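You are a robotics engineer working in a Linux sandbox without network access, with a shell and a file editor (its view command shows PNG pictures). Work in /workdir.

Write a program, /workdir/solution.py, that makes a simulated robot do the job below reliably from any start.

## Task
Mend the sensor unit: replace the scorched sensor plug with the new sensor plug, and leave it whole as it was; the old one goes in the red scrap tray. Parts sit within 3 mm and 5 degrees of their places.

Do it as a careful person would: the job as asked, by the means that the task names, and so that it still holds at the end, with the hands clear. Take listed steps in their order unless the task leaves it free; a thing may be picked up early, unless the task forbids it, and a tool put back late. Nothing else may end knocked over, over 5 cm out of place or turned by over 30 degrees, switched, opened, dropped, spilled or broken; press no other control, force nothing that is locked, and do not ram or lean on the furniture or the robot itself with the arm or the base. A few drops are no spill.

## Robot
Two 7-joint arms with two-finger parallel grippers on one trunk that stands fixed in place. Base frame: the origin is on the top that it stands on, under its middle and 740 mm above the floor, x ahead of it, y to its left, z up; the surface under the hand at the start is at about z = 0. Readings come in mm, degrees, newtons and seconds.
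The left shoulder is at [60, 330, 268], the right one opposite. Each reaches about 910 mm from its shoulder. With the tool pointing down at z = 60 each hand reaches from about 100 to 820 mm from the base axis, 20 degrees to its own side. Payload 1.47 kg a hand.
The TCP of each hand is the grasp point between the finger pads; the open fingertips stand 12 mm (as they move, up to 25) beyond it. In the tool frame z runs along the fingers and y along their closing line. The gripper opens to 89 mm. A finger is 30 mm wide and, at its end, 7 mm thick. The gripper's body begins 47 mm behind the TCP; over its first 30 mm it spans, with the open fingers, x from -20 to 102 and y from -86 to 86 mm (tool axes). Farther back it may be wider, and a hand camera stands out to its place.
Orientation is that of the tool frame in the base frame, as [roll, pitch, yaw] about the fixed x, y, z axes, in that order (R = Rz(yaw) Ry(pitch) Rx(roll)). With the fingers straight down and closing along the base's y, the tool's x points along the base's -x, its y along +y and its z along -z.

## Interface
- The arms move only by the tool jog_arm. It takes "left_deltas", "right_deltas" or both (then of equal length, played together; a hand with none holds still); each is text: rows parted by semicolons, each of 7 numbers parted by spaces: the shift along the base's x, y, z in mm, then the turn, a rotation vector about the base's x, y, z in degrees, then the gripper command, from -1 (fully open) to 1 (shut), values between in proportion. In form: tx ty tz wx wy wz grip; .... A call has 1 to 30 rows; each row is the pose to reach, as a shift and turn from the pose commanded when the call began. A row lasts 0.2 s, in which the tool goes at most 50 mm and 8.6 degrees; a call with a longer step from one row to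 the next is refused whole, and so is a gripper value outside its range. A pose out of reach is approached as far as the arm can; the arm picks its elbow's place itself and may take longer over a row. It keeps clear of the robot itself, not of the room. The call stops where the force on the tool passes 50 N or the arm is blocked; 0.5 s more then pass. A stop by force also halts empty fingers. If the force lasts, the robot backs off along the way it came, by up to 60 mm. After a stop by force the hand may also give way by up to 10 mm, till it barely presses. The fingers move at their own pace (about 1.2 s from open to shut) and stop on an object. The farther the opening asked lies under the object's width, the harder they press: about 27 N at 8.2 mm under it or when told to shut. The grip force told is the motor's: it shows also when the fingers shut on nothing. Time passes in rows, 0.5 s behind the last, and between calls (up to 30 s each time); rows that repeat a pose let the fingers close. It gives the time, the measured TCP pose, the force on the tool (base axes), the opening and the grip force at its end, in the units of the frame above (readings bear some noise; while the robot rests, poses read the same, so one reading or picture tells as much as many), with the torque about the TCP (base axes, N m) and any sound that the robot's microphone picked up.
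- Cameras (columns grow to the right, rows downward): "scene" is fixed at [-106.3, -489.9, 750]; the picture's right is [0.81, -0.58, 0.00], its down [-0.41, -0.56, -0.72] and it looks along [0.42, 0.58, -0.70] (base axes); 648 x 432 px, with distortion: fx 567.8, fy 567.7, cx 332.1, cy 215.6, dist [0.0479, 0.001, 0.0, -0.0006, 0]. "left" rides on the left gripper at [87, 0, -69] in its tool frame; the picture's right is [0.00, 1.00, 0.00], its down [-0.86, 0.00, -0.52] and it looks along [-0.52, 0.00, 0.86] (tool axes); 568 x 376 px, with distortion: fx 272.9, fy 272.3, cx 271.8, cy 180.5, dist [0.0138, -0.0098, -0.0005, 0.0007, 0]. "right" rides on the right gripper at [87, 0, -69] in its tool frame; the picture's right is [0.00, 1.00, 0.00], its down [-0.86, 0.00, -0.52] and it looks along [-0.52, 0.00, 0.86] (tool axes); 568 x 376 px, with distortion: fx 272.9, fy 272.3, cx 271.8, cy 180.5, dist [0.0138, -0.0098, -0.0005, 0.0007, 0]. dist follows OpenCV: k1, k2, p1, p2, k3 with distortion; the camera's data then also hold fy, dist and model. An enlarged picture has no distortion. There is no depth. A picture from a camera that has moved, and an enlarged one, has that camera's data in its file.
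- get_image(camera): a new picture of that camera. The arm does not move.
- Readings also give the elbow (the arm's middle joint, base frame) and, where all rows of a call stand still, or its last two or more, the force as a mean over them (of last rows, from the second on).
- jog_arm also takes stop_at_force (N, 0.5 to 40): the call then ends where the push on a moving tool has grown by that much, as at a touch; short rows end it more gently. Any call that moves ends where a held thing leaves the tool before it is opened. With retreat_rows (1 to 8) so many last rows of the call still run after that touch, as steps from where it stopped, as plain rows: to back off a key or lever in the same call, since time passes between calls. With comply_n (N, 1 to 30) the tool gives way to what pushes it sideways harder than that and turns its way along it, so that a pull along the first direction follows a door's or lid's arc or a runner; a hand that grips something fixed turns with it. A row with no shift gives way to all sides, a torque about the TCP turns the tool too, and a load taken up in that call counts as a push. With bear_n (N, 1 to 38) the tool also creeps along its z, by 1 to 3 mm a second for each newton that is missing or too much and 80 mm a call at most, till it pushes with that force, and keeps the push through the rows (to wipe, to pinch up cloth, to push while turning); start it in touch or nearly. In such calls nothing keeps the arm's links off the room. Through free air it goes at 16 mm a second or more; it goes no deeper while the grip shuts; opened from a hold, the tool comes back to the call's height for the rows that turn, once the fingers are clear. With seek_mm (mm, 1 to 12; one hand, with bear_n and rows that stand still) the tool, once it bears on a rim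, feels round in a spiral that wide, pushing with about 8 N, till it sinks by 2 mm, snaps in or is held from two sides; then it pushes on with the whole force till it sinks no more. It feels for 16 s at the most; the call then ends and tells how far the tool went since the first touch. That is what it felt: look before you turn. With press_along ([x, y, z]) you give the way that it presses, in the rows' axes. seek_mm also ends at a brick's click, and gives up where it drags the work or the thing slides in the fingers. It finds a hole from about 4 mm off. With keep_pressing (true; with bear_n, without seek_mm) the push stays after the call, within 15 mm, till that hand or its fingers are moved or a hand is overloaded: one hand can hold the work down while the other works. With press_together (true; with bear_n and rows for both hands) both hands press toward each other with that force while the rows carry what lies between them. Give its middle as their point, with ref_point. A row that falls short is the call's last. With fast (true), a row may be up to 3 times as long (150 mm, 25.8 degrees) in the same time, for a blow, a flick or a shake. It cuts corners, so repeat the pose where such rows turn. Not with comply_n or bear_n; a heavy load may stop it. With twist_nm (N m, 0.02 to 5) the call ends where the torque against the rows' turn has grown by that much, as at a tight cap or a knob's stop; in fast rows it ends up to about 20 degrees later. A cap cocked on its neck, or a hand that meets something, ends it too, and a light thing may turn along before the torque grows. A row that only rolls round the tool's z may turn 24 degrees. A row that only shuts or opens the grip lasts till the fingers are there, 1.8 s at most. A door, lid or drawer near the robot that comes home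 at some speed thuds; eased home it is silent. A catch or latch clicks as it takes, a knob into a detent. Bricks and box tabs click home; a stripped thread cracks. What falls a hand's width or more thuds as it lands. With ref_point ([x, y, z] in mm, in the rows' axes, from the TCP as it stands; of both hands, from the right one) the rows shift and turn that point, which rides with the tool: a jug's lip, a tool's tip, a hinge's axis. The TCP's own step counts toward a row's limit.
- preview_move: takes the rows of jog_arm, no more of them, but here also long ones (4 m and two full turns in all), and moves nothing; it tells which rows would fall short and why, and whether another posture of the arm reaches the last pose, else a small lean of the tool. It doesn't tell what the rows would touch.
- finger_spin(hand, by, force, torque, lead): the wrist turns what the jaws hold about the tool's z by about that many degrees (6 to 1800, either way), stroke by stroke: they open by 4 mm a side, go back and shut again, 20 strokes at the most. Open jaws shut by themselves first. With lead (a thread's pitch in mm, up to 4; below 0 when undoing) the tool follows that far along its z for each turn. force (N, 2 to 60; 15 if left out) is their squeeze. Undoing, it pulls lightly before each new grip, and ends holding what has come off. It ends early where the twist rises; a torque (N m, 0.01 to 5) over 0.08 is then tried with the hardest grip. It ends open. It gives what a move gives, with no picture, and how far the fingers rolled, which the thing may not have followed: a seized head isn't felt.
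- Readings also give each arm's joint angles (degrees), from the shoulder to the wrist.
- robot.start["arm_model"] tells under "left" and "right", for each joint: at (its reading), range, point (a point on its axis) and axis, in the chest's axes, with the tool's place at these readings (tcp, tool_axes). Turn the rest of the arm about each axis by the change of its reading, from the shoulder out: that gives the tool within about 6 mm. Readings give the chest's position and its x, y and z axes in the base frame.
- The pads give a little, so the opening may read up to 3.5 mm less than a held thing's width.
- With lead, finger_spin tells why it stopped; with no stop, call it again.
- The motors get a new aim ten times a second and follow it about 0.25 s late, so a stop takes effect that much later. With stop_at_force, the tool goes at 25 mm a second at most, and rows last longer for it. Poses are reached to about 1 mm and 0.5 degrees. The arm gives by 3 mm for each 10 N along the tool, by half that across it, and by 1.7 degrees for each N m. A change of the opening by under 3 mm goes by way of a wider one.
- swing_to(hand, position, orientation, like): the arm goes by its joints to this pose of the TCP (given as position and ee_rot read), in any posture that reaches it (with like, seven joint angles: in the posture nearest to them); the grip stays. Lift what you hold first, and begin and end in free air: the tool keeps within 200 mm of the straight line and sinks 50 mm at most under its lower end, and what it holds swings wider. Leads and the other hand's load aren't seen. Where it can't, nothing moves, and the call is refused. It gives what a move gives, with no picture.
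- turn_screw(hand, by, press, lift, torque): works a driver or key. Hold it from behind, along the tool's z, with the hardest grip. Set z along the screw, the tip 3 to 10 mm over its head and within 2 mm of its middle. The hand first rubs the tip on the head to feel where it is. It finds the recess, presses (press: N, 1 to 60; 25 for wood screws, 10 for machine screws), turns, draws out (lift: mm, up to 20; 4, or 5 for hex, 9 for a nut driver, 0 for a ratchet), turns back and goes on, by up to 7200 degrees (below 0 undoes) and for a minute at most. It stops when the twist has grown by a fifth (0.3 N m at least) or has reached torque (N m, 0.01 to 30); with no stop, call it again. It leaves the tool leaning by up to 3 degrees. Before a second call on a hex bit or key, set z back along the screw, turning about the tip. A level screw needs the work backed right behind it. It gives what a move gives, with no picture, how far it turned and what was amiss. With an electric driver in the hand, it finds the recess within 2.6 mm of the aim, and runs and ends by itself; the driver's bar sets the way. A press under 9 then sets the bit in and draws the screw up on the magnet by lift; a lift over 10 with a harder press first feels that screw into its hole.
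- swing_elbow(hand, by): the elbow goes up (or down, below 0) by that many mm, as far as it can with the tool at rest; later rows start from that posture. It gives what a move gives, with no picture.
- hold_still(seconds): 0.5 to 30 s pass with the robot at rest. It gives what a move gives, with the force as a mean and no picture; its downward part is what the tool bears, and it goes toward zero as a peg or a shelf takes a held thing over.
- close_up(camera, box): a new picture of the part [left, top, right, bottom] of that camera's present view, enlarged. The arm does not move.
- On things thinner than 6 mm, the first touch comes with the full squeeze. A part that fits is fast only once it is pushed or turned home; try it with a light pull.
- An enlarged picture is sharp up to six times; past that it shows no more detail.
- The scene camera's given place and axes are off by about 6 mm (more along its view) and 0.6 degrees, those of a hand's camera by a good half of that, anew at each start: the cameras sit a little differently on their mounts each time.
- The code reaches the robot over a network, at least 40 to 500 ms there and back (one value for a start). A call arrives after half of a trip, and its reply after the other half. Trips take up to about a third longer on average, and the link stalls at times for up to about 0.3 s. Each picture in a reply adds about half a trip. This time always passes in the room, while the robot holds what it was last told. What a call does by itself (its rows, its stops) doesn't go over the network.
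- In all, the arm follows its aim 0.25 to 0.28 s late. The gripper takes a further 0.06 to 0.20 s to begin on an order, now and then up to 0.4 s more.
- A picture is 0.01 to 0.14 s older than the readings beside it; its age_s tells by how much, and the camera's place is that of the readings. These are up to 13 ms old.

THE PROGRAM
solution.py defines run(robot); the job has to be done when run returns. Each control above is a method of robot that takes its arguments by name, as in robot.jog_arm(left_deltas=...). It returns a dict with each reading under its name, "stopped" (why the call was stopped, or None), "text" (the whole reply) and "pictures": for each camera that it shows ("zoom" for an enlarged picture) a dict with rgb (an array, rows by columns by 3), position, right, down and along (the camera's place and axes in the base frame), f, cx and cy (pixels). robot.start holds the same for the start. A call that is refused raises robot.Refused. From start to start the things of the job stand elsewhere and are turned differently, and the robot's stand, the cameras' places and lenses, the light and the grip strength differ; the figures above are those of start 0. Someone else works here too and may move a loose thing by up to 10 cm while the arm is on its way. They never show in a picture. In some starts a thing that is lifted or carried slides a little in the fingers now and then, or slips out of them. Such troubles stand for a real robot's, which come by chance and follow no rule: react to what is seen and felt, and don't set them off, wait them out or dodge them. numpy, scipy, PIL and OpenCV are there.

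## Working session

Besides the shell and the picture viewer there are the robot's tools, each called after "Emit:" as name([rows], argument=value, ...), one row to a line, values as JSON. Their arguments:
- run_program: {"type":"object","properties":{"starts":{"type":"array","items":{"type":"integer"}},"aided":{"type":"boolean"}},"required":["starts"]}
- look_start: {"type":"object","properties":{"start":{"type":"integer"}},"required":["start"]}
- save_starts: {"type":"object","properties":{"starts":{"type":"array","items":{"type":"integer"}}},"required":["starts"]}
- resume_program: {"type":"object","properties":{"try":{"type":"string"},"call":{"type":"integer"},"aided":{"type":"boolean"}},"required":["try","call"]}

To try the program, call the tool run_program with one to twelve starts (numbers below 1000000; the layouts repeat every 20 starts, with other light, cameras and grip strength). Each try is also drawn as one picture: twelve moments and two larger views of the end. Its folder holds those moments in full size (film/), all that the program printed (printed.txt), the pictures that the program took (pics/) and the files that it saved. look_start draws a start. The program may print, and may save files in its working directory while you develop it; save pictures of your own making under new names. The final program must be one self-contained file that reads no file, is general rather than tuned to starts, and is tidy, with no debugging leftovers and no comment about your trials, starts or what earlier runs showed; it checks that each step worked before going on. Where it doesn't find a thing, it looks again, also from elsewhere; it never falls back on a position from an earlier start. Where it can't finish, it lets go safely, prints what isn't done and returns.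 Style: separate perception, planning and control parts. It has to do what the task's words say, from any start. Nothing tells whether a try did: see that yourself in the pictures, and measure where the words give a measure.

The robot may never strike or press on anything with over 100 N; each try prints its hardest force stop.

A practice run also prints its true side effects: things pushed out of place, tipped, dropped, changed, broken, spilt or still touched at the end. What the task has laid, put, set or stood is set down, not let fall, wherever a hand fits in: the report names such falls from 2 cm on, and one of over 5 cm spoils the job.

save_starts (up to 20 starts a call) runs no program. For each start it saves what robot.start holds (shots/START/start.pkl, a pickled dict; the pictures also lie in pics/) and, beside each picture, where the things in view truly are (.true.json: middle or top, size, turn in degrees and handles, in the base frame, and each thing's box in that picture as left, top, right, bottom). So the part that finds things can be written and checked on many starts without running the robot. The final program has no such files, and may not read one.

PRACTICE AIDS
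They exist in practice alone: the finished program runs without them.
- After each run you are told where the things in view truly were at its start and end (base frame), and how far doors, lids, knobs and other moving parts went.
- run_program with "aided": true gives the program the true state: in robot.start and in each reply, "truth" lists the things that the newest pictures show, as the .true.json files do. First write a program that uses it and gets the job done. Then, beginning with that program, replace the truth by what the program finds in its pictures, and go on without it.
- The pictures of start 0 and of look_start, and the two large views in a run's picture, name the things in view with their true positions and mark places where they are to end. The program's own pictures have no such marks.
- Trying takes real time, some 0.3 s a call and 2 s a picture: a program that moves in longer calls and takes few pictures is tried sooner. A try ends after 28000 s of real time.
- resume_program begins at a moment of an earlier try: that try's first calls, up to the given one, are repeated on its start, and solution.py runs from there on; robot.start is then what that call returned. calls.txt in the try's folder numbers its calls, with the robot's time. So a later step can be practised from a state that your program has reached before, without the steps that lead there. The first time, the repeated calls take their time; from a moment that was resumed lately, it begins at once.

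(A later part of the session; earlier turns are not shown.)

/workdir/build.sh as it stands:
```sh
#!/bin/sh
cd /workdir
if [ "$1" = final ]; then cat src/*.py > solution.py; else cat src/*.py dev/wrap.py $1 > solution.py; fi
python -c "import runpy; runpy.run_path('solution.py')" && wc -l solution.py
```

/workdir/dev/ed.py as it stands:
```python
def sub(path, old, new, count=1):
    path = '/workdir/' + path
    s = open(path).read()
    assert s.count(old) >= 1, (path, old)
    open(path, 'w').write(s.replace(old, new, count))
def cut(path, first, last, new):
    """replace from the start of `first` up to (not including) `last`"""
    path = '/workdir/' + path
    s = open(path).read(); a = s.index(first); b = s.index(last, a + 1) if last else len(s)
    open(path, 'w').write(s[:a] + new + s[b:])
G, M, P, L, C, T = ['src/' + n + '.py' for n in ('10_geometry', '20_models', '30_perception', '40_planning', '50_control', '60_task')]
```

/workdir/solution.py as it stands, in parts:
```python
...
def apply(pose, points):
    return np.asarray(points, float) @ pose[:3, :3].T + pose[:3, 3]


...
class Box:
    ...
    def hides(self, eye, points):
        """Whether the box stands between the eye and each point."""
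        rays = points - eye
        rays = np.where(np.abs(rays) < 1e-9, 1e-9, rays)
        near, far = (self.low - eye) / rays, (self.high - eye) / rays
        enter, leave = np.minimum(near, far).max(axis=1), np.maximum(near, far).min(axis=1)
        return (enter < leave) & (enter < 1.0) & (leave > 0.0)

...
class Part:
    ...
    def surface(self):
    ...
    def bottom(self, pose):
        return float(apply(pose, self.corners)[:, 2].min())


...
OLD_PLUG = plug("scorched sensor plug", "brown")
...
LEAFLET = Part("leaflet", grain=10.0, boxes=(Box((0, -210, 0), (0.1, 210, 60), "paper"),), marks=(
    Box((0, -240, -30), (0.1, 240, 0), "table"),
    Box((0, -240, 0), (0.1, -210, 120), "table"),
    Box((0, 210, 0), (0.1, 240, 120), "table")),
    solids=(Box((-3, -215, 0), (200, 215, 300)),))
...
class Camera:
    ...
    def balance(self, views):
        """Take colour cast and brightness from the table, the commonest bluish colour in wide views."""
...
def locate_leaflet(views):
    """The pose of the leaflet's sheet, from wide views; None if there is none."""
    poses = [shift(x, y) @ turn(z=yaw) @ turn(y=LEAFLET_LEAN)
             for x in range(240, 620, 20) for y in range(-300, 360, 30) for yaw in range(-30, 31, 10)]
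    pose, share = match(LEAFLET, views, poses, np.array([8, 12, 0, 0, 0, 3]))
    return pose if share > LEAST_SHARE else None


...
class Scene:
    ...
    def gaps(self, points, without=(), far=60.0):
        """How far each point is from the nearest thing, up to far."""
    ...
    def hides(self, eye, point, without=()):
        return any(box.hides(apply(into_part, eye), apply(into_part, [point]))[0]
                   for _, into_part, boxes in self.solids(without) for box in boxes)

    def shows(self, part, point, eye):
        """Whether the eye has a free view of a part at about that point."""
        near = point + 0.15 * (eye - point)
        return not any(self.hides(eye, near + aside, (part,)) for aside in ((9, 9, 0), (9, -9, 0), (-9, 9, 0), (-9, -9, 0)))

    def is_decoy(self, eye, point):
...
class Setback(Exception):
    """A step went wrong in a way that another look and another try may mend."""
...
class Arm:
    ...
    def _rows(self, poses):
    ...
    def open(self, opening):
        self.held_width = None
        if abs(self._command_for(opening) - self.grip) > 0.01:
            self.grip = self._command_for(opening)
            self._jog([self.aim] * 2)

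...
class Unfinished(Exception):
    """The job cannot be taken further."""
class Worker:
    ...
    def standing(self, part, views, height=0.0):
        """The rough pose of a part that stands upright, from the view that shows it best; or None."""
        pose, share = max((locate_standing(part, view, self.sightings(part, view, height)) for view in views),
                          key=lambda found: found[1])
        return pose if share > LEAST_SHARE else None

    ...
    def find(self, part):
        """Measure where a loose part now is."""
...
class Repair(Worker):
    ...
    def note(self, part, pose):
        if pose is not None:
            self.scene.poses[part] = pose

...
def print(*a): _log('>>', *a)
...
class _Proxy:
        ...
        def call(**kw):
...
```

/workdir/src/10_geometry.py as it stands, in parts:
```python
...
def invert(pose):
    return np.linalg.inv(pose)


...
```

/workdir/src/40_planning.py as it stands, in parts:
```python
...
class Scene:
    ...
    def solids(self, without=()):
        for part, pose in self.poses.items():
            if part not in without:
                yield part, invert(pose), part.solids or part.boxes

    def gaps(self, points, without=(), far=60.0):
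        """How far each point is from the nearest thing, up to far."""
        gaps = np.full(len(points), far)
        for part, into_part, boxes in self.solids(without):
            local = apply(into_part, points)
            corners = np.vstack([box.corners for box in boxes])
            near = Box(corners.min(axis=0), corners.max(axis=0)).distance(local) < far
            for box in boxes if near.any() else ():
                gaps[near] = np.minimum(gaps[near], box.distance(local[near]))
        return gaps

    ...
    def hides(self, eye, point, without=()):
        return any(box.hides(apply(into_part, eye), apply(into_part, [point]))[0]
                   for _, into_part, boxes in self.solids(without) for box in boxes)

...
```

```bash
cd /workdir && cat src/50_control.py
```

```text
# ======================================================================================
# Control
# ======================================================================================

class Setback(Exception):
    """A step went wrong in a way that another look and another try may mend."""


class Slip(Setback):
    """The held part has left the fingers."""


class Shortfall(Setback):
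    """The arm has ended a move short of its aim."""


class Arm:
    """One arm: moves it through poses, and keeps track of its readings and of the pose it was told."""

    ROWS_PER_CALL = 27
    POSE_NOISE = 0.5        # variance (mm2) of where the arm ends a move

    def __init__(self, robot, side):
        self.robot, self.side = robot, side
        self.held_width = None
        self.latched = False        # whether the last thing heard of a catch was that it took
        self._read(robot.start)
        self.aim, self._doubt = self.pose, self.POSE_NOISE
        self.grip = self._command_for(self.opening)
        self._usual_joints = self.joints

    @property
    def wrist(self):
        return self.joints[6]

    @property
    def tangled(self):
        """Whether the upper arm or the forearm has rolled far over, or the wrist is bent the other way."""
        return abs(self.joints[2]) > 75.0 or abs(self.joints[4]) > 75.0 or self.joints[5] < 15.0

    @staticmethod
    def _command_for(opening):
        return float(np.clip(1.0 - 2.0 * opening / FULL_OPENING, -1.0, 1.0))

    def _read(self, reply):
        self.pose = shift(*reply[self.side + "_position"])
        self.pose[:3, :3] = Rotation.from_euler("xyz", reply[self.side + "_ee_rot"], degrees=True).as_matrix()
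        self.opening = reply[self.side + "_grip_width"]
        self.joints = list(reply[self.side + "_joint angles"])
        self.stopped = reply.get("stopped")
        self.strained = "out of reach" in reply.get("text", "")
        self._hear(reply)

    def _hear(self, reply):
        for line in reply.get("text", "").splitlines():
            if line.startswith("heard") and ("snap" in line or "pop" in line):
                self.latched = line.rfind("snap") > line.rfind("pop")

    def _rows(self, poses):
        rows, last = [], np.zeros(3)
        for pose in poses:
            rotation = rotation_between(self.aim, pose)
            other_way = rotation * (1.0 - 360.0 / max(np.linalg.norm(rotation), 1e-9))
            last = min((rotation, other_way), key=lambda vector: np.linalg.norm(vector - last))
            rows.append(" ".join(f"{value:.3f}" for value in (*(pose - self.aim)[:3, 3], *last, self.grip)))
        return {self.side + "_deltas": "; ".join(rows)}

    def _jog(self, poses, **options):
        start = self.aim
        try:
            self._read(self.robot.jog_arm(**self._rows(poses), **options))
        except self.robot.Refused as refusal:
            raise Setback(f"a move was refused: {refusal}") from refusal
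        self.aim = poses[-1]
        if self.stopped and "row's line" in self.stopped:
            line = (poses[-1] - start)[:3, 3]
            share = (self.pose - start)[:3, 3] @ line / max(line @ line, 1e-9)
            self.aim = between(start, poses[-1], float(np.clip(share, 0.0, 1.0)))
        elif self.stopped or self.strained or "bear_n" in options:
            self._take_pose_as_aim()
        self._check_load()

    def _take_pose_as_aim(self):
        self.aim, self._doubt = self.pose, self.POSE_NOISE

    def _check_load(self):
        if self.held_width is not None and (abs(self.opening - self.held_width) > 4.0
                                            or "left the tool" in (self.stopped or "")):
            self.held_width = None
            raise Slip("the part slipped in the fingers")

    def reaches(self, poses):
        """Whether the arm can go through the poses from where it is."""
        try:
            reply = self.robot.preview_move(**self._rows(subdivide([self.aim, *poses], 2000.0, 90.0)))
        except self.robot.Refused:
            return False
        return "every row is in reach" in reply["text"]

    def follow(self, poses):
        """Go through the poses in free air, and come to rest at the last."""
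        length, angle = (20.0, 6.0) if self.held_width else (32.0, 8.0)
        steps = subdivide([self.aim, *poses], length, angle)
        for first in range(0, len(steps), self.ROWS_PER_CALL):
            rows = steps[first:first + self.ROWS_PER_CALL]
            self._jog(rows + [rows[-1]] * 2)
            if self.stopped:
                raise Setback(f"the arm was stopped: {self.stopped}")
            if distance_between(self.pose, rows[-1]) > 6.0 or angle_between(self.pose, rows[-1]) > 3.0:
                self.settle()
                self._take_pose_as_aim()
                raise Shortfall("the arm fell short of its aim")
        self.settle()
        gain = self._doubt / (self._doubt + self.POSE_NOISE)
        self.aim = between(self.aim, self.pose, gain)
        self._doubt *= 1.0 - gain

    def settle(self):
        """Wait till the arm is at rest."""
        for _ in range(6):
            before = self.pose
            self._read(self.robot.hold_still(seconds=0.5))
            self._check_load()
            if distance_between(before, self.pose) < 0.3:
                return

    def swing_to(self, goal):
        """Go to the goal by the joints, into the usual posture, if the robot finds a way."""
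        angles = Rotation.from_matrix(goal[:3, :3]).as_euler("xyz", degrees=True)
        with contextlib.suppress(self.robot.Refused):
            self._read(self.robot.swing_to(hand=self.side, position=goal[:3, 3].tolist(),
                                           orientation=angles.tolist(), like=self._usual_joints))
            self.settle()
            self._take_pose_as_aim()

    def feel(self, goal, force, step):
        """Go straight toward the goal, step mm a row, till the push grows by force. True if it did."""
        steps = subdivide([self.aim, goal], step, 2.0)
        for first in range(0, len(steps), self.ROWS_PER_CALL):
            self._jog(steps[first:first + self.ROWS_PER_CALL], stop_at_force=force)
            if self.stopped:
                return True
        return False

    def press_down(self, force, seek):
        """Bear down with that force, feeling round within seek mm for the way in."""
        self._jog([self.aim] * 3, bear_n=force, seek_mm=seek, press_along=[0, 0, -1])

    def open(self, opening):
        self.held_width = None
        if abs(self._command_for(opening) - self.grip) > 0.01:
            self.grip = self._command_for(opening)
            self._jog([self.aim] * 2)

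    def shut_on(self, width):
        """Shut the fingers. True if they then hold something of that width."""
        self.grip = 1.0
        self._jog([self.aim] * 2)
        self.held_width = self.opening if abs(self.opening - width + 0.75) < 2.75 else None
        return self.held_width is not None


class Eye:
    """The camera on an arm."""

    def __init__(self, arm):
        self.arm = arm
        self.camera = Camera(arm.robot.start["pictures"][arm.side], arm.pose)
        self._whole = self._view(arm.robot.start, arm.side)

    def _view(self, reply, name):
        return View(reply["pictures"][name], self.camera, self.arm.pose, self.arm.opening)

    def wide(self):
        return self._view(self.arm.robot.get_image(camera=self.arm.side), self.arm.side)

    def close(self, point, radius):
        """An enlarged view that takes in radius mm above and below the point."""
        size = self._whole.size
        local = apply(invert(self.arm.pose @ self.camera.mount), point)
        half = size * min(radius * self._whole.focal[1] / max(local[2], 1.0) / size[1], 0.5)
        pixel = np.clip(self._whole.project(local, np.eye(4)), half, size - half)
        box = [int(value) for value in (*(pixel - half), *(pixel + half))]
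        return self._view(self.arm.robot.close_up(camera=self.arm.side, box=box), "zoom")
```

```bash
cd /workdir && cat src/60_task.py
```

```text
# ======================================================================================
# The task
# ======================================================================================

class Unfinished(Exception):
    """The job cannot be taken further."""


class Worker:
    """Finds, picks up, carries and sets down parts with the left hand."""

    def __init__(self, robot):
        self.arm = Arm(robot, "left")
        self.eye = Eye(self.arm)
        self.scene = Scene()
        self.load = None        # the grip in which a part is held
        self.doubted = None     # the pose at which the last look before a grip missed its part

    # ---- moving

    def route_to(self, goal, onward=()):
        """A clear route to the goal that the arm can follow, and go on from through onward; or None."""
        without = (self.load.part,) if self.load else ()
        if self.scene.hand_clearance(goal, self.arm.opening, without) < 0.0:
            return None
        for route in routes(self.scene, self.arm.aim, goal, self.arm.wrist, self.arm.opening, self.load):
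            if self.arm.reaches([*route, *onward]):
                return route
        return None

    def go_to(self, goal, onward=()):
        """Go to the goal if there is a way. True if the hand got there."""
        route = self.route_to(goal, onward)
        if route is None:
            return False
        try:
            self.arm.follow(route)
        except Shortfall:
            return False
        return True

    def rise(self, height):
        self.arm.follow([shift(z=height) @ self.arm.aim])

    def untangle(self):
        """If the arm has worked itself into an awkward posture, swing it out of that, high over the table."""
        if self.arm.tangled and any(self.go_to(placed(turn(z=yaw) @ self.arm.aim, HIGH_POSE[:3, 3]))
                                    for yaw in (0, -60, 60)):
            self.arm.swing_to(HIGH_POSE)

    # ---- looking

    def sightings(self, part, view, height=0.0):
        """Where the view shows something of the part's colour."""
        spots = sightings(part, view, height + part.body.middle[2])
        return [spot for spot in spots if not self.scene.is_decoy(view.pose[:3, 3], spot)]

    def standing(self, part, views, height=0.0):
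        """The rough pose of a part that stands upright, from the view that shows it best; or None."""
        pose, share = max((locate_standing(part, view, self.sightings(part, view, height)) for view in views),
                          key=lambda found: found[1])
        return pose if share > LEAST_SHARE else None

    def close_views(self, part, point, wrist):
        """Enlarged views of the point from two sides, or fewer if the camera cannot get there."""
        def direction(tool):
            line = (tool @ self.eye.camera.mount)[:3, 3] - point
            return line / np.linalg.norm(line)

        views = []
        for tool in close_viewpoints(point, wrist):
            if views and slope(direction(tool) @ direction(views[0].tool)) < 22.0:
                continue
            if not self.scene.shows(part, point, (tool @ self.eye.camera.mount)[:3, 3]):
                continue
            if self.go_to(tool):
                views.append(self.eye.close(point, part.size / 2 + 30.0))
                if len(views) == 2:
                    break
        return views

    def likely_spots(self, part):
        """Where to look for a part: where it was last, then wherever wide views show its colour."""
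        last = part.centre(self.scene.poses[part])
        yield last
        for tool in wide_viewpoints(last):
            if self.go_to(tool):
                spots = sorted(self.sightings(part, self.eye.wide()), key=lambda spot: np.linalg.norm(spot - last))
                yield from [spot for spot in spots[:3] if np.linalg.norm(spot - last) < 300.0]

    def look_at(self, part, spot, wrist):
        """The part's pose from close views of the spot, which follow it if it lies aside; or None."""
        self.untangle()
        for _ in range(3):
            views = self.close_views(part, spot, wrist)
            seen = pinpoint(part, views, spot) if len(views) == 2 else None
            if seen is None:
                return None
            if np.linalg.norm((seen - spot)[:2]) < 20.0:
                return locate(part, views, seen, self.scene.poses[part])
            spot = seen
        return None

    def find(self, part):
        """Measure where a loose part now is."""
        tried = []
        for spot in self.likely_spots(part):
            earlier = sum(np.linalg.norm(spot - other) < 30.0 for other in tried)
            if earlier >= 4:
                continue
            tried.append(spot)
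            pose = self.look_at(part, spot, wrist=(self.arm.wrist, -30.0, 60.0, -120.0)[earlier])
            if pose is not None and part.bottom(pose) > -3.0:
                self.scene.poses[part] = pose
                return pose
        raise Unfinished(f"the {part.name} is nowhere to be seen")

    def find_tray(self):
        """Measure where the tray now is; returns how far that is from where it was."""
        last = self.scene.poses[TRAY]
        for tool in itertools.chain([None], wide_viewpoints(last[:3, 3])):
            if tool is None or self.go_to(tool):
                view = self.eye.wide()
                pose = self.standing(TRAY, [view])
                if pose is not None and view.frames(apply(pose, TRAY.corners)).all():
                    self.scene.poses[TRAY] = pose
                    return distance_between(last, pose)
        raise Unfinished("the scrap tray is nowhere to be seen")

    # ---- handling

    def plan_pick(self, grips):
        """The approach and route for the first grip that can be reached, passing over the likes of any that cannot."""
        missed = []
        others = (grip for grip in grips if all(angle_between(grip.tool, tool) > 12.0 for tool in missed))
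        for approach in approaches(self.scene, others):
            route = self.route_to(approach.start, [approach.goal])
            if route is not None:
                return approach, route
            missed.append(approach.grip.tool)
        return None, None

    def pick(self, grips):
        """Pick the part up with the first of the grips that can be reached. False if none can."""
        self.untangle()
        approach, route = self.plan_pick(grips)
        if approach is None:
            return False
        grip, part = approach.grip, approach.grip.part
        self.arm.open(approach.opening)
        self.arm.follow(route)
        self.check_still_there(part)
        if self.arm.feel(approach.goal, force=6.0, step=3.0):
            raise Setback(f"the fingers met something on their way to the {part.name}")
        if not self.arm.shut_on(grip.width):
            raise Setback(f"the fingers did not close on the {part.name}")
        off = apply(invert(approach.goal), self.arm.pose[:3, 3]) * (1, 0, 1)
        self.load = replace(grip, tool=grip.tool @ shift(*off))
        self.arm.latched = False
        if self.arm.feel(shift(z=12.0) @ self.arm.aim, force=25.0, step=2.0):
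            self.release()
            raise Setback(f"the {part.name} does not come free")
        return True

    def check_still_there(self, part):
        """Take a last look before gripping, unless it was just that look that a new measurement has disproved."""
        pose, doubted, self.doubted = self.scene.poses[part], self.doubted, None
        if doubted is not None and distance_between(doubted, pose) < 2.0:
            return
        if not is_still_at(part, self.eye.close(part.centre(pose), part.size / 2 + 15.0), pose):
            self.doubted = pose
            raise Setback(f"the {part.name} is no longer where it was")

    def pick_fitting(self, part, seat=None):
        """Pick the part up by its ends, if it stands and there is room for that, also at the seat."""
        pose = self.scene.poses[part]
        if slope(pose[2, 2]) > 30.0:
            return False
        grips = [grip for grip in fitting_grips(part) if seat is None
                 or self.scene.hand_clearance(grip.tool_for(seat), grip.width, (*LOOSE_PARTS, UNIT)) >= 0.0]
        if self.pick(sorted(grips, key=lambda grip: abs(wrist_angle(grip.tool_for(pose)) + 60.0))):
            return True
        self.scene.cramped.append(pose[:3, 3])
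        return False

    def pick_to_move(self, part, upright):
        """Pick the part up in whatever way it can be set down again."""
        if not self.pick(grips_to_move(part, self.scene.poses[part], upright)):
            raise Setback(f"there is no way to grip the {part.name}")

    def release(self):
        """Open the fingers and draw them back from the part."""
        grip, self.load = self.load, None
        self.scene.poses[grip.part] = grip.part_for(self.arm.pose)
        self.arm.open(min(grip.width + 16.0, FULL_OPENING))
        back = fingertip(self.arm.opening) - apply(invert(grip.tool), grip.part.corners)[:, 2].min() + 12.0
        self.arm.follow([self.arm.aim @ shift(z=-back)])

    def hover(self, spots, upright, height):
        """Carry the load to that height over the first spot that suits; returns the pose to set it down in."""
        for tool in itertools.islice(set_down_poses(self.scene, self.load, spots, self.arm.wrist, upright), 40):
            if self.go_to(shift(z=height) @ tool, [tool]):
                return tool
        raise Setback(f"there is no place to set the {self.load.part.name} down")

    def set_down(self, tool):
        """Lower the load till it touches, and let it go if that is at the height expected."""
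        touched = (self.arm.feel(shift(z=20.0) @ tool, force=3.5, step=4.0)
                   or self.arm.feel(shift(z=-10.0) @ tool, force=3.5, step=1.5))
        if not touched or self.arm.pose[2, 3] > tool[2, 3] + 19.0:
            raise Setback(f"the {self.load.part.name} did not touch down where it should")
        self.release()

    def put_on_table(self):
        """Set the load down on a free spot, as nearly upright as its grip allows."""
        part = self.load.part
        self.set_down(self.hover(free_spots(self.scene, part, self.arm.pose[:3, 3]), True, 28.0))

    def recover(self):
        """After a setback: end with an empty hand, clear of everything."""
        if self.load is not None and self.arm.opening > 3.0:
            self.arm.held_width = self.arm.opening
            try:
                self.arm.feel(shift(z=15.0) @ self.arm.aim, force=25.0, step=3.0)
                self.put_on_table()
                return
            except Setback:
                self.arm.held_width = None
                if self.load is not None and self.arm.opening > 3.0:
                    self.arm.feel(placed(self.arm.aim, (*self.arm.aim[:2, 3], 20.0)), force=3.5, step=2.0)
        if self.load is not None:
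            part, pose = self.load.part, self.load.part_for(self.arm.pose)
            self.scene.poses[part] = shift(*part.centre(pose)[:2], self.scene.height_under(pose, part))
            self.load = None
        self.arm.open(min(max(self.arm.opening + 16.0, 40.0), FULL_OPENING))
        self.rise(max(150.0 - self.arm.aim[2, 3], 20.0))


class Repair(Worker):
    """The job, step by step."""

    MOST_SETBACKS = 12      # in one step
    MOST_DELIVERIES = 6     # that go through and yet leave the step undone

    def __init__(self, robot):
        super().__init__(robot)
        self.idle_arm = Arm(robot, "right")
        self.seats = {}
        self.to_do = ["take the cover off", "put the scorched plug in the scrap tray",
                      "fit the new plug", "put the cover back"]

    def do(self):
        self.persist(self.clear_the_hands)
        self.persist(self.survey)
        self.persist(self.measure_unit)
        self.persist(self.bring, COVER, self.is_aside, self.put_aside)
        self.persist(self.bring, OLD_PLUG, self.is_scrapped, self.scrap)
        self.persist(self.bring, NEW_PLUG, self.is_seated, self.fit)
        self.persist(self.bring, COVER, self.is_seated, self.fit)
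        self.persist(self.withdraw)

    def persist(self, step, *arguments):
        """Do a step, beginning it anew with an empty hand after each setback."""
        for setbacks in range(self.MOST_SETBACKS):
            try:
                if setbacks:
                    self.recover()
                return step(*arguments)
            except Setback as setback:
                print(f"Trying again: {setback}.")
        raise Unfinished("too many setbacks")

    def bring(self, part, is_done, deliver):
        """Deliver a part till a fresh look shows that it is where it belongs."""
        for _ in range(self.MOST_DELIVERIES):
            self.find(part)
            if is_done(part):
                print(f"Done: {self.to_do.pop(0)}.")
                return
            deliver(part)
        raise Unfinished(f"the {part.name} did not get to its place")

    # ---- getting ready

    def clear_the_hands(self):
        """Lift both hands over all that stands on the table, and take the right one out of the way."""
        for arm in (self.arm, self.idle_arm):
            arm.follow([placed(arm.aim, (*arm.aim[:2, 3], 370.0))])
        self.idle_arm.follow([placed(self.idle_arm.aim, (250.0, -600.0, 380.0))])

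    def survey(self):
        """Find the things from above, looking from more places while any is missing."""
        wanted = {COVER: COVER_SEAT_HEIGHT, TRAY: 0.0, NEW_PLUG: 0.0}
        views = self.scene.overviews
        self.arm.open(4.0)
        for tools in [SURVEY_POSES] + [[tool] for tool in SPARE_SURVEY_POSES]:
            fresh = [self.eye.wide() for tool in tools if self.go_to(tool)]
            if not fresh:
                continue
            if not views:
                self.eye.camera.balance(fresh)
                self.note(LEAFLET, locate_leaflet(fresh))
            views += fresh
            for part in [part for part in wanted if part not in self.scene.poses]:
                self.note(part, self.standing(part, fresh, wanted[part]))
            missing = [part.name for part in wanted if part not in self.scene.poses]
            if not missing:
                return
        raise Unfinished("not found: " + ", ".join(part.name for part in wanted if part not in self.scene.poses))

    def note(self, part, pose):
        if pose is not None:
            self.scene.poses[part] = pose

    def measure_unit(self):
        """Measure the closed unit from all round, which also calibrates the camera."""
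        guess = self.scene.poses[COVER]
        self.scene.poses[UNIT] = guess @ shift(z=-COVER_SEAT_HEIGHT)
        self.arm.open(FULL_OPENING)
        for order in (1, -1):
            views = [self.eye.close(COVER.centre(guess), 58.0) for group in calibration_viewpoints(guess)
                     if any(self.go_to(tool) for tool in group[::order])]
            seat = calibrate(self.eye.camera, views, guess) if len(views) >= 3 else None
            if seat is not None:
                self.seats[COVER] = self.scene.poses[COVER] = seat
                self.scene.poses[UNIT] = seat @ shift(z=-COVER_SEAT_HEIGHT)
                self.seats[NEW_PLUG] = self.scene.poses[OLD_PLUG] = self.scene.poses[UNIT] @ shift(z=PLUG_SEAT_HEIGHT)
                return
        raise Unfinished("the unit could not be measured")

    # ---- the steps and their checks

    def put_aside(self, part):
        if not self.pick_fitting(part):
            self.pick_to_move(part, upright=True)
        self.put_on_table()

    def is_aside(self, part):
        pose = self.scene.poses[part]
        return part.bottom(pose) < 4.0 and self.scene.gaps(apply(pose, part.surface.points), (part, OLD_PLUG)).min() > 20.0

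    def scrap(self, part):
        if not self.pick_fitting(part):
            self.pick_to_move(part, upright=False)
        for _ in range(4):
            tool = self.hover([apply(self.scene.poses[TRAY], (0.0, 0.0, TRAY_FLOOR))], False, 65.0)
            above = self.arm.aim
            if self.find_tray() < 10.0 and distance_between(above, self.arm.aim) < 1.0:
                self.set_down(tool)
                return
        raise Setback("the scrap tray does not stay in its place")

    def is_scrapped(self, part):
        def outside():
            return TRAY_ROOM.distance(apply(invert(self.scene.poses[TRAY]), part.centre(self.scene.poses[part])))

        if outside() < 100.0:
            self.find_tray()
        return outside() == 0.0

    def fit(self, part):
        """Press the part home; or, if it cannot be gripped for that as it lies, stand it where it can."""
        seat = self.seats[part]
        if not self.pick_fitting(part, seat):
            self.pick_to_move(part, upright=True)
            self.put_on_table()
            return
        clear, entry = (65.0, 14.0) if part is COVER else (22.0, 9.0)
        if not self.go_to(self.load.tool_for(seat @ shift(z=clear)), [self.load.tool_for(seat)]):
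            raise Setback(f"there is no way to bring the {part.name} to its seat")
        for _ in range(3):
            self.measure_load()
            self.arm.follow([self.load.tool_for(seat @ shift(z=clear))])
            if not self.arm.feel(self.load.tool_for(seat @ shift(z=entry)), force=5.0, step=4.0):
                self.arm.feel(self.load.tool_for(seat @ shift(z=-4.0)), force=6.0, step=1.0)
                if not self.arm.latched:
                    self.arm.press_down(force=15.0, seek=3.0)
            if self.arm.latched:
                self.release()
                return
            self.arm.feel(shift(z=12.0) @ self.arm.aim, force=25.0, step=2.0)
            self.arm.follow([self.load.tool_for(seat @ shift(z=clear))])
        raise Setback(f"the {part.name} did not click home")

    def measure_load(self):
        """See how the part really sits between the fingers."""
        grip, part = self.load, self.load.part
        expected = grip.part_for(self.arm.pose)
        middle = apply(expected, (0.0, 0.0, part.corners[:, 2].max() / 2))
        pose = locate_held(part, self.eye.close(middle, part.size / 2 + 8.0), expected)
        if pose is None or angle_between(pose, expected) > 12.0:
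            raise Setback(f"the {part.name} does not sit well in the fingers")
        self.load = replace(grip, tool=invert(pose) @ self.arm.pose)

    def is_seated(self, part):
        pose, seat = self.scene.poses[part], self.seats[part]
        off = np.linalg.norm(part.centre(pose) - part.centre(seat))
        return self.arm.latched and off < 2.0 and angle_between(pose, seat) < 5.0

    def withdraw(self):
        self.rise(max(260.0 - self.arm.aim[2, 3], 20.0))


def run(robot):
    repair = Repair(robot)
    try:
        repair.do()
    except Unfinished as trouble:
        print(f"Stopped: {trouble}. Not done: {'; '.join(repair.to_do) or 'draw the hand clear'}.")
        try:
            repair.recover()
        except Setback as setback:
            print(f"The hand could not be drawn clear: {setback}.")
```

```bash
cd /workdir && cat dev/wrap.py; ls; ls runs 2>/dev/null | tail -5
```

```text
# ---------------- development wrapper (not part of the final program)
import pickle as _pickle, time as _time, builtins as _b, traceback as _tb
_S = {'truth': None, 't': 0.0, 'n': 0, 'calls': 0, 'pv': 0}
_NAMES = {COVER: 'unit cover', NEW_PLUG: 'new sensor plug', OLD_PLUG: 'scorched sensor plug', TRAY: 'red scrap tray'}
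def _log(*a):
    with open('log.txt', 'a') as f: f.write('%6.1f #%d ' % (_S['t'], _S['calls']) + ' '.join(map(str, a)) + '\n')
def print(*a): _log('>>', *a)
def _true(part):
    T = _S['truth']
    if not T: return None
    for t in T if isinstance(T, list) else T['things']:
        if t['name'] == _NAMES.get(part) and 'centre' in t: return t
def _desc(part, pose):
    if pose is None: return 'None'
    mid = {COVER: (0, 0, 26), TRAY: (0, 0, 15)}.get(part, (-1, 0, 19))
    c = apply(pose, mid); t = _true(part)
    s = '%s hd %.1f lean %.1f' % (np.round(c, 1), heading(pose), slope(pose[2, 2]))
    if t: s += ' | err %s yaw %.0f tilt %s' % (np.round(c - t['centre'], 1), wrap(heading(pose) - t['yaw'] - 90), t['tilt'])
    return s
def _dump(tag, **kw):
    _S['n'] += 1
    for v in kw.get('views', []): v._likeness = {}
    out = {k: v for k, v in kw.items() if k != 'views'}
    out['views'] = [dict(rgb=v.rgb.round().clip(0, 255).astype(np.uint8), f=v.focal[0], fy=v.focal[1], cx=v.centre[0], cy=v.centre[1], tool=v.tool, opening=v.opening, mount=v.camera.mount, told=v.camera.told_mount, cast=v.camera.cast, level=v.camera.table_brightness) for v in kw.get('views', [])]
    out['truth'] = _S['truth']
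    _pickle.dump(out, open('%02d_%s.pkl' % (_S['n'], tag), 'wb'))
    return _S['n']
class _Proxy:
    def __init__(s, r): s._r = r; s.start = r.start; s.Refused = r.Refused
    def __getattr__(s, n):
        f = getattr(s._r, n)
        def call(**kw):
            rep = f(**kw); _S['calls'] += 1
            if rep.get('truth'): _S['truth'] = rep['truth']
            if 't' in rep: _S['t'] = rep['t']
            if 'left_joint angles' in rep: _S.setdefault('j', []).append(rep['left_joint angles']); n == 'swing_to' and _log('   SWING None', _S['j'][-2], '->', rep['left_joint angles'], rep['left_elbow'], rep['left_position'], rep['stopped'])
            if n == 'preview_move':
                _S['pv'] += 1
                if 'every row is in reach' not in rep['text']: _log('   preview:', rep['text'][:110].replace('\n', ' '))
            else:
                extra = [l[:90] for l in rep['text'].split('\n') if l.startswith(('heard', 'stopped', 'the left', 'left hand out'))]
                if extra: _log('  ', n, {k: v for k, v in kw.items() if 'deltas' not in k and k != 'press_along'}, rep.get('left_position'), 'w', rep.get('left_grip_width'), 'F', rep.get('left_force'), extra)
            return rep
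        return call
def _spy(name, show):
    f = globals()[name]
    def g(*a, **k):
        t0 = _time.time(); r = f(*a, **k); show(r, _time.time() - t0, *a); return r
    globals()[name] = g
_spy('locate', lambda r, dt, part, views, point, exp: _log('locate', part.name[:8], _desc(part, r), [round(share_of(part, [v], r), 2) for v in views] if r is not None else np.round(point), '%.1fs' % dt, _dump('locate', part=part.name, views=views, point=point, pose=r, expected=exp)))
_spy('locate_held', lambda r, dt, part, view, exp: _log('held', part.name[:8], _desc(part, r), r is not None and (round(share_of(part, [view], r), 2), np.round((invert(exp) @ r)[:3, 3], 1), round(angle_between(exp, r), 1)), _dump('held', part=part.name, views=[view], expected=exp, pose=r)))
_spy('is_still_at', lambda r, dt, part, view, pose: _log('still', r, round(share_of(part, [view], pose), 2), _dump('still', part=part.name, views=[view], pose=pose)))
_spy('calibrate', lambda r, dt, cam, views, guess: _log('calib', _desc(COVER, r), np.round((invert(cam.told_mount) @ cam.mount)[:3, 3], 1), len(views), '%.1fs' % dt, _dump('calib', views=views, guess=guess, pose=r)))
_spy('locate_leaflet', lambda r, dt, views: _log('leaflet', r is not None and np.round([*r[:2, 3], heading(r)]), '%.1fs' % dt, _dump('survey', views=views, pose=r)))
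_standing = Worker.standing
def _st(self, part, views, height=0.0):
    r = _standing(self, part, views, height)
    _log('standing', part.name[:8], _desc(part, r), r is not None and [round(share_of(part, [v], r), 2) for v in views], len(views) == 1 and _dump('standing', part=part.name, views=views, pose=r)); return r
Worker.standing = _st
_shut = Arm.shut_on
def _sh(self, width):
    r = _shut(self, width); _log('shut', width, self.opening, np.round(self.pose[:3, 3], 1), 'hd %.0f tilt %.0f' % (heading(self.pose), slope(-self.pose[2, 2]))); return r
Arm.shut_on = _sh
_take = Arm._take_pose_as_aim
def _tk(self):
    if not self.stopped: _log('SHORT None', np.round((self.pose - self.aim)[:3, 3], 1), np.round(rotation_between(self.aim, self.pose), 1), self.strained)
    _take(self)
Arm._take_pose_as_aim = _tk
_run = run
def run(robot):
    t0 = _time.time()
    try: _run(_Proxy(robot))
    except Exception: _log(_tb.format_exc()); raise
    j = np.array(_S.get('j', [[0] * 7]))
    _log('END real %.0fs previews %d' % (_time.time() - t0, _S['pv']), 'j3', j[:, 2].min(), j[:, 2].max(), 'j7', j[:, 6].min(), j[:, 6].max())
build.sh
dev
pics
runs
shots
solution.py
src
start0
tmp
023_start7
024_start10
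024_start12
024_start27
024_start7
```

View /workdir/start0/pics/000_scene.png

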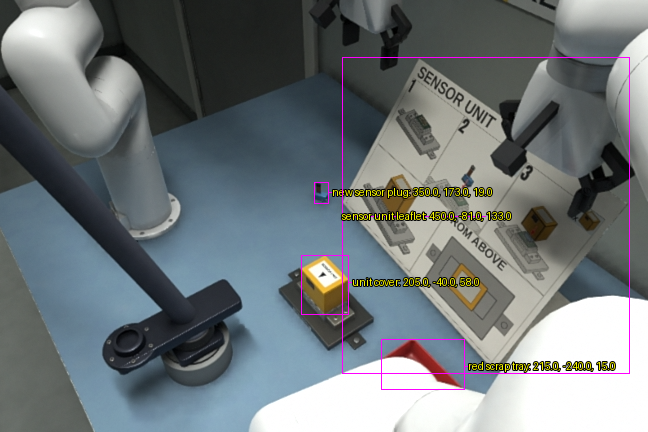

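```bash
cd /workdir && ls runs/024_start7 | head -80; ls tmp | head -50; python -c "import pyflakes" ; python -c "import pylint"; awk 'length>120{print FILENAME": "FNR": "length}' src/*.py
```

```text
01_survey.pkl
02_calib.pkl
03_locate.pkl
04_still.pkl
05_locate.pkl
06_locate.pkl
07_still.pkl
08_standing.pkl
09_locate.pkl
10_standing.pkl
11_locate.pkl
12_still.pkl
13_locate.pkl
14_still.pkl
15_locate.pkl
16_still.pkl
17_locate.pkl
18_still.pkl
19_held.pkl
20_locate.pkl
21_locate.pkl
22_still.pkl
23_locate.pkl
24_still.pkl
25_locate.pkl
26_still.pkl
27_locate.pkl
28_still.pkl
29_locate.pkl
30_still.pkl
31_held.pkl
32_locate.pkl
calls.txt
film
film.png
log.txt
pics
printed.txt
solution.py
a.png
b.png
mounts.pkl
scenes0.png
scenes1.png
scenes2.png
scenes3.png
src/40_planning.py: 100: 124
src/60_task.py: 342: 123Traceback (most recent call last):
  File "<string>", line 1, in <module>
    import pyflakes
ModuleNotFoundError: No module named 'pyflakes'
Traceback (most recent call last):
  File "<string>", line 1, in <module>
    import pylint
ModuleNotFoundError: No module named 'pylint'
```

```bash
cd /workdir && cat > tmp/edit.py <<'EOF'
exec(open('/workdir/dev/ed.py').read())
sub(L, '''        return not any(self.hides(eye, near + aside, (part,)) for aside in ((9, 9, 0), (9, -9, 0), (-9, 9, 0), (-9, -9, 0)))
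''', '''        return not any(self.hides(eye, near + (x, y, 0), (part,)) for x in (-9, 9) for y in (-9, 9))
''')
sub(T, '''        return part.bottom(pose) < 4.0 and self.scene.gaps(apply(pose, part.surface.points), (part, OLD_PLUG)).min() > 20.0
''', '''        gap = self.scene.gaps(apply(pose, part.surface.points), (part, OLD_PLUG)).min()
        return part.bottom(pose) < 4.0 and gap > 20.0
''')
sub(T, '''        for _ in range(self.MOST_DELIVERIES):
            self.find(part)
            if is_done(part):
                print(f"Done: {self.to_do.pop(0)}.")
                return
            deliver(part)
        raise Unfinished(f"the {part.name} did not get to its place")
''', '''        for deliveries in itertools.count():
            self.find(part)
            if is_done(part):
                print(f"Done: {self.to_do.pop(0)}.")
                return
            if deliveries == self.MOST_DELIVERIES:
                raise Unfinished(f"the {part.name} did not get to its place")
            deliver(part)
''')
sub(T, '''        views = self.scene.overviews
        self.arm.open(4.0)
''', '''        missing = [part for part in wanted if part not in self.scene.poses]
        self.arm.open(4.0)
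''')
sub(T, '''            if not views:
                self.eye.camera.balance(fresh)
                self.note(LEAFLET, locate_leaflet(fresh))
            views += fresh
            for part in [part for part in wanted if part not in self.scene.poses]:
                self.note(part, self.standing(part, fresh, wanted[part]))
            missing = [part.name for part in wanted if part not in self.scene.poses]
            if not missing:
                return
        raise Unfinished("not found: " + ", ".join(part.name for part in wanted if part not in self.scene.poses))
''', '''            if not self.scene.overviews:
                self.eye.camera.balance(fresh)
                self.note(LEAFLET, locate_leaflet(fresh))
            self.scene.overviews += fresh
            for part in missing:
                self.note(part, self.standing(part, fresh, wanted[part]))
            missing = [part for part in missing if part not in self.scene.poses]
            if not missing:
                return
        raise Unfinished("not found: " + ", ".join(part.name for part in missing))
''')
sub(C, '''    def _read(self, reply):
''', '''    def call(self, control, **arguments):
        """Use one of the robot's controls; a refusal is a setback."""
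        try:
            return getattr(self.robot, control)(**arguments)
        except self.robot.Refused as refusal:
            raise Setback(f"{control} was refused: {refusal}") from refusal

    def _read(self, reply):
''')
sub(C, '''        try:
            self._read(self.robot.jog_arm(**self._rows(poses), **options))
        except self.robot.Refused as refusal:
            raise Setback(f"a move was refused: {refusal}") from refusal
''', '''        self._read(self.call("jog_arm", **self._rows(poses), **options))
''')
sub(C, '''self._read(self.robot.hold_still(seconds=0.5))''', '''self._read(self.call("hold_still", seconds=0.5))''')
sub(C, '''self.arm.robot.get_image(camera=self.arm.side)''', '''self.arm.call("get_image", camera=self.arm.side)''')
sub(C, '''self.arm.robot.close_up(camera=self.arm.side, box=box)''', '''self.arm.call("close_up", camera=self.arm.side, box=box)''')
EOF
python tmp/edit.py && ./build.sh final && cat > dev/unused.py <<'EOF'
import ast,re,collections
src=open('/workdir/solution.py').read(); t=ast.parse(src)
names=collections.Counter()
for n in ast.walk(t):
    if isinstance(n,ast.Name) and isinstance(n.ctx,ast.Load): names[n.id]+=1
    if isinstance(n,ast.Attribute) and isinstance(n.ctx,ast.Load): names[n.attr]+=1
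for n in ast.walk(t):
    if isinstance(n,(ast.FunctionDef,ast.ClassDef)) and not names[n.name] and not n.name.startswith('__'): print('def',n.name)
    if isinstance(n,ast.Name) and isinstance(n.ctx,ast.Store) and not names[n.id] and n.id!='_': print('var',n.id,n.lineno)
    if isinstance(n,ast.Attribute) and isinstance(n.ctx,ast.Store) and not names[n.attr]: print('attr',n.attr,n.lineno)
    if isinstance(n,(ast.Import,ast.ImportFrom)):
        for a in n.names:
            if not names[a.asname or a.name]: print('import',a.name)
    if isinstance(n,ast.FunctionDef):
        used={m.id for m in ast.walk(n) if isinstance(m,ast.Name) and isinstance(m.ctx,ast.Load)}
        for a in n.args.args:
            if a.arg not in used and a.arg!='self': print('arg',n.name,a.arg)
        for m in ast.walk(n):
            if isinstance(m,ast.Name) and isinstance(m.ctx,ast.Store) and m.id not in used and m.id!='_': print('local',n.name,m.id)
print([ (i+1,len(l)) for i,l in enumerate(src.split('\n')) if len(l)>120])
EOF
python dev/unused.py; ./build.sh; cat dev/sum.py
```

```text
1646 solution.py
def run
local gaps part
[]
1723 solution.py
import sys,glob,re
for pat in sys.argv[1:]:
  for d in sorted(glob.glob('/workdir/runs/'+pat)):
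    L=open(d+'/log.txt').read().split('\n')
    print('==',d.split('/')[-1], [l for l in L if 'END' in l or 'Error' in l][-1:], 'done', sum('>> Done' in l for l in L))
    for l in L:
        bad = ('>>' in l and 'Done:' not in l) or 'None' in l or 'still False' in l or 'left the tool' in l or 'bear_n' in l
        m=re.search(r'(locate|held|calib).*err \[(.*?)\] yaw (\S+) tilt \S+ (.*)',l)
        if m:
            e=[abs(float(v)) for v in m.group(2).split()]
            sh=[float(v) for v in re.findall(r'[\[( ](0\.\d+)[,\]]',m.group(4))] if m.group(1)!='calib' else []
            bad |= max(e)>1.4 or abs(float(m.group(3)))>2 or min(sh[:2 if m.group(1)=='locate' else 1]+[1])<0.6
        if bad: print('  ',l[:175])
```

```bash
cd /workdir && cat > tmp/edit.py <<'EOF'
exec(open('/workdir/dev/ed.py').read())
sub(L, "yield part, invert(pose), part.solids or part.boxes", "yield invert(pose), part.solids or part.boxes")
sub(L, "for part, into_part, boxes in self.solids(without):", "for into_part, boxes in self.solids(without):")
sub(L, "for _, into_part, boxes in self.solids(without) for", "for into_part, boxes in self.solids(without) for")
EOF
python tmp/edit.py && grep -n "solids(" src/*.py dev/*.py | head; ./build.sh
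```

```text
src/40_planning.py:53:    def solids(self, without=()):
src/40_planning.py:61:        for into_part, boxes in self.solids(without):
src/40_planning.py:95:                   for into_part, boxes in self.solids(without) for box in boxes)
1723 solution.py
```

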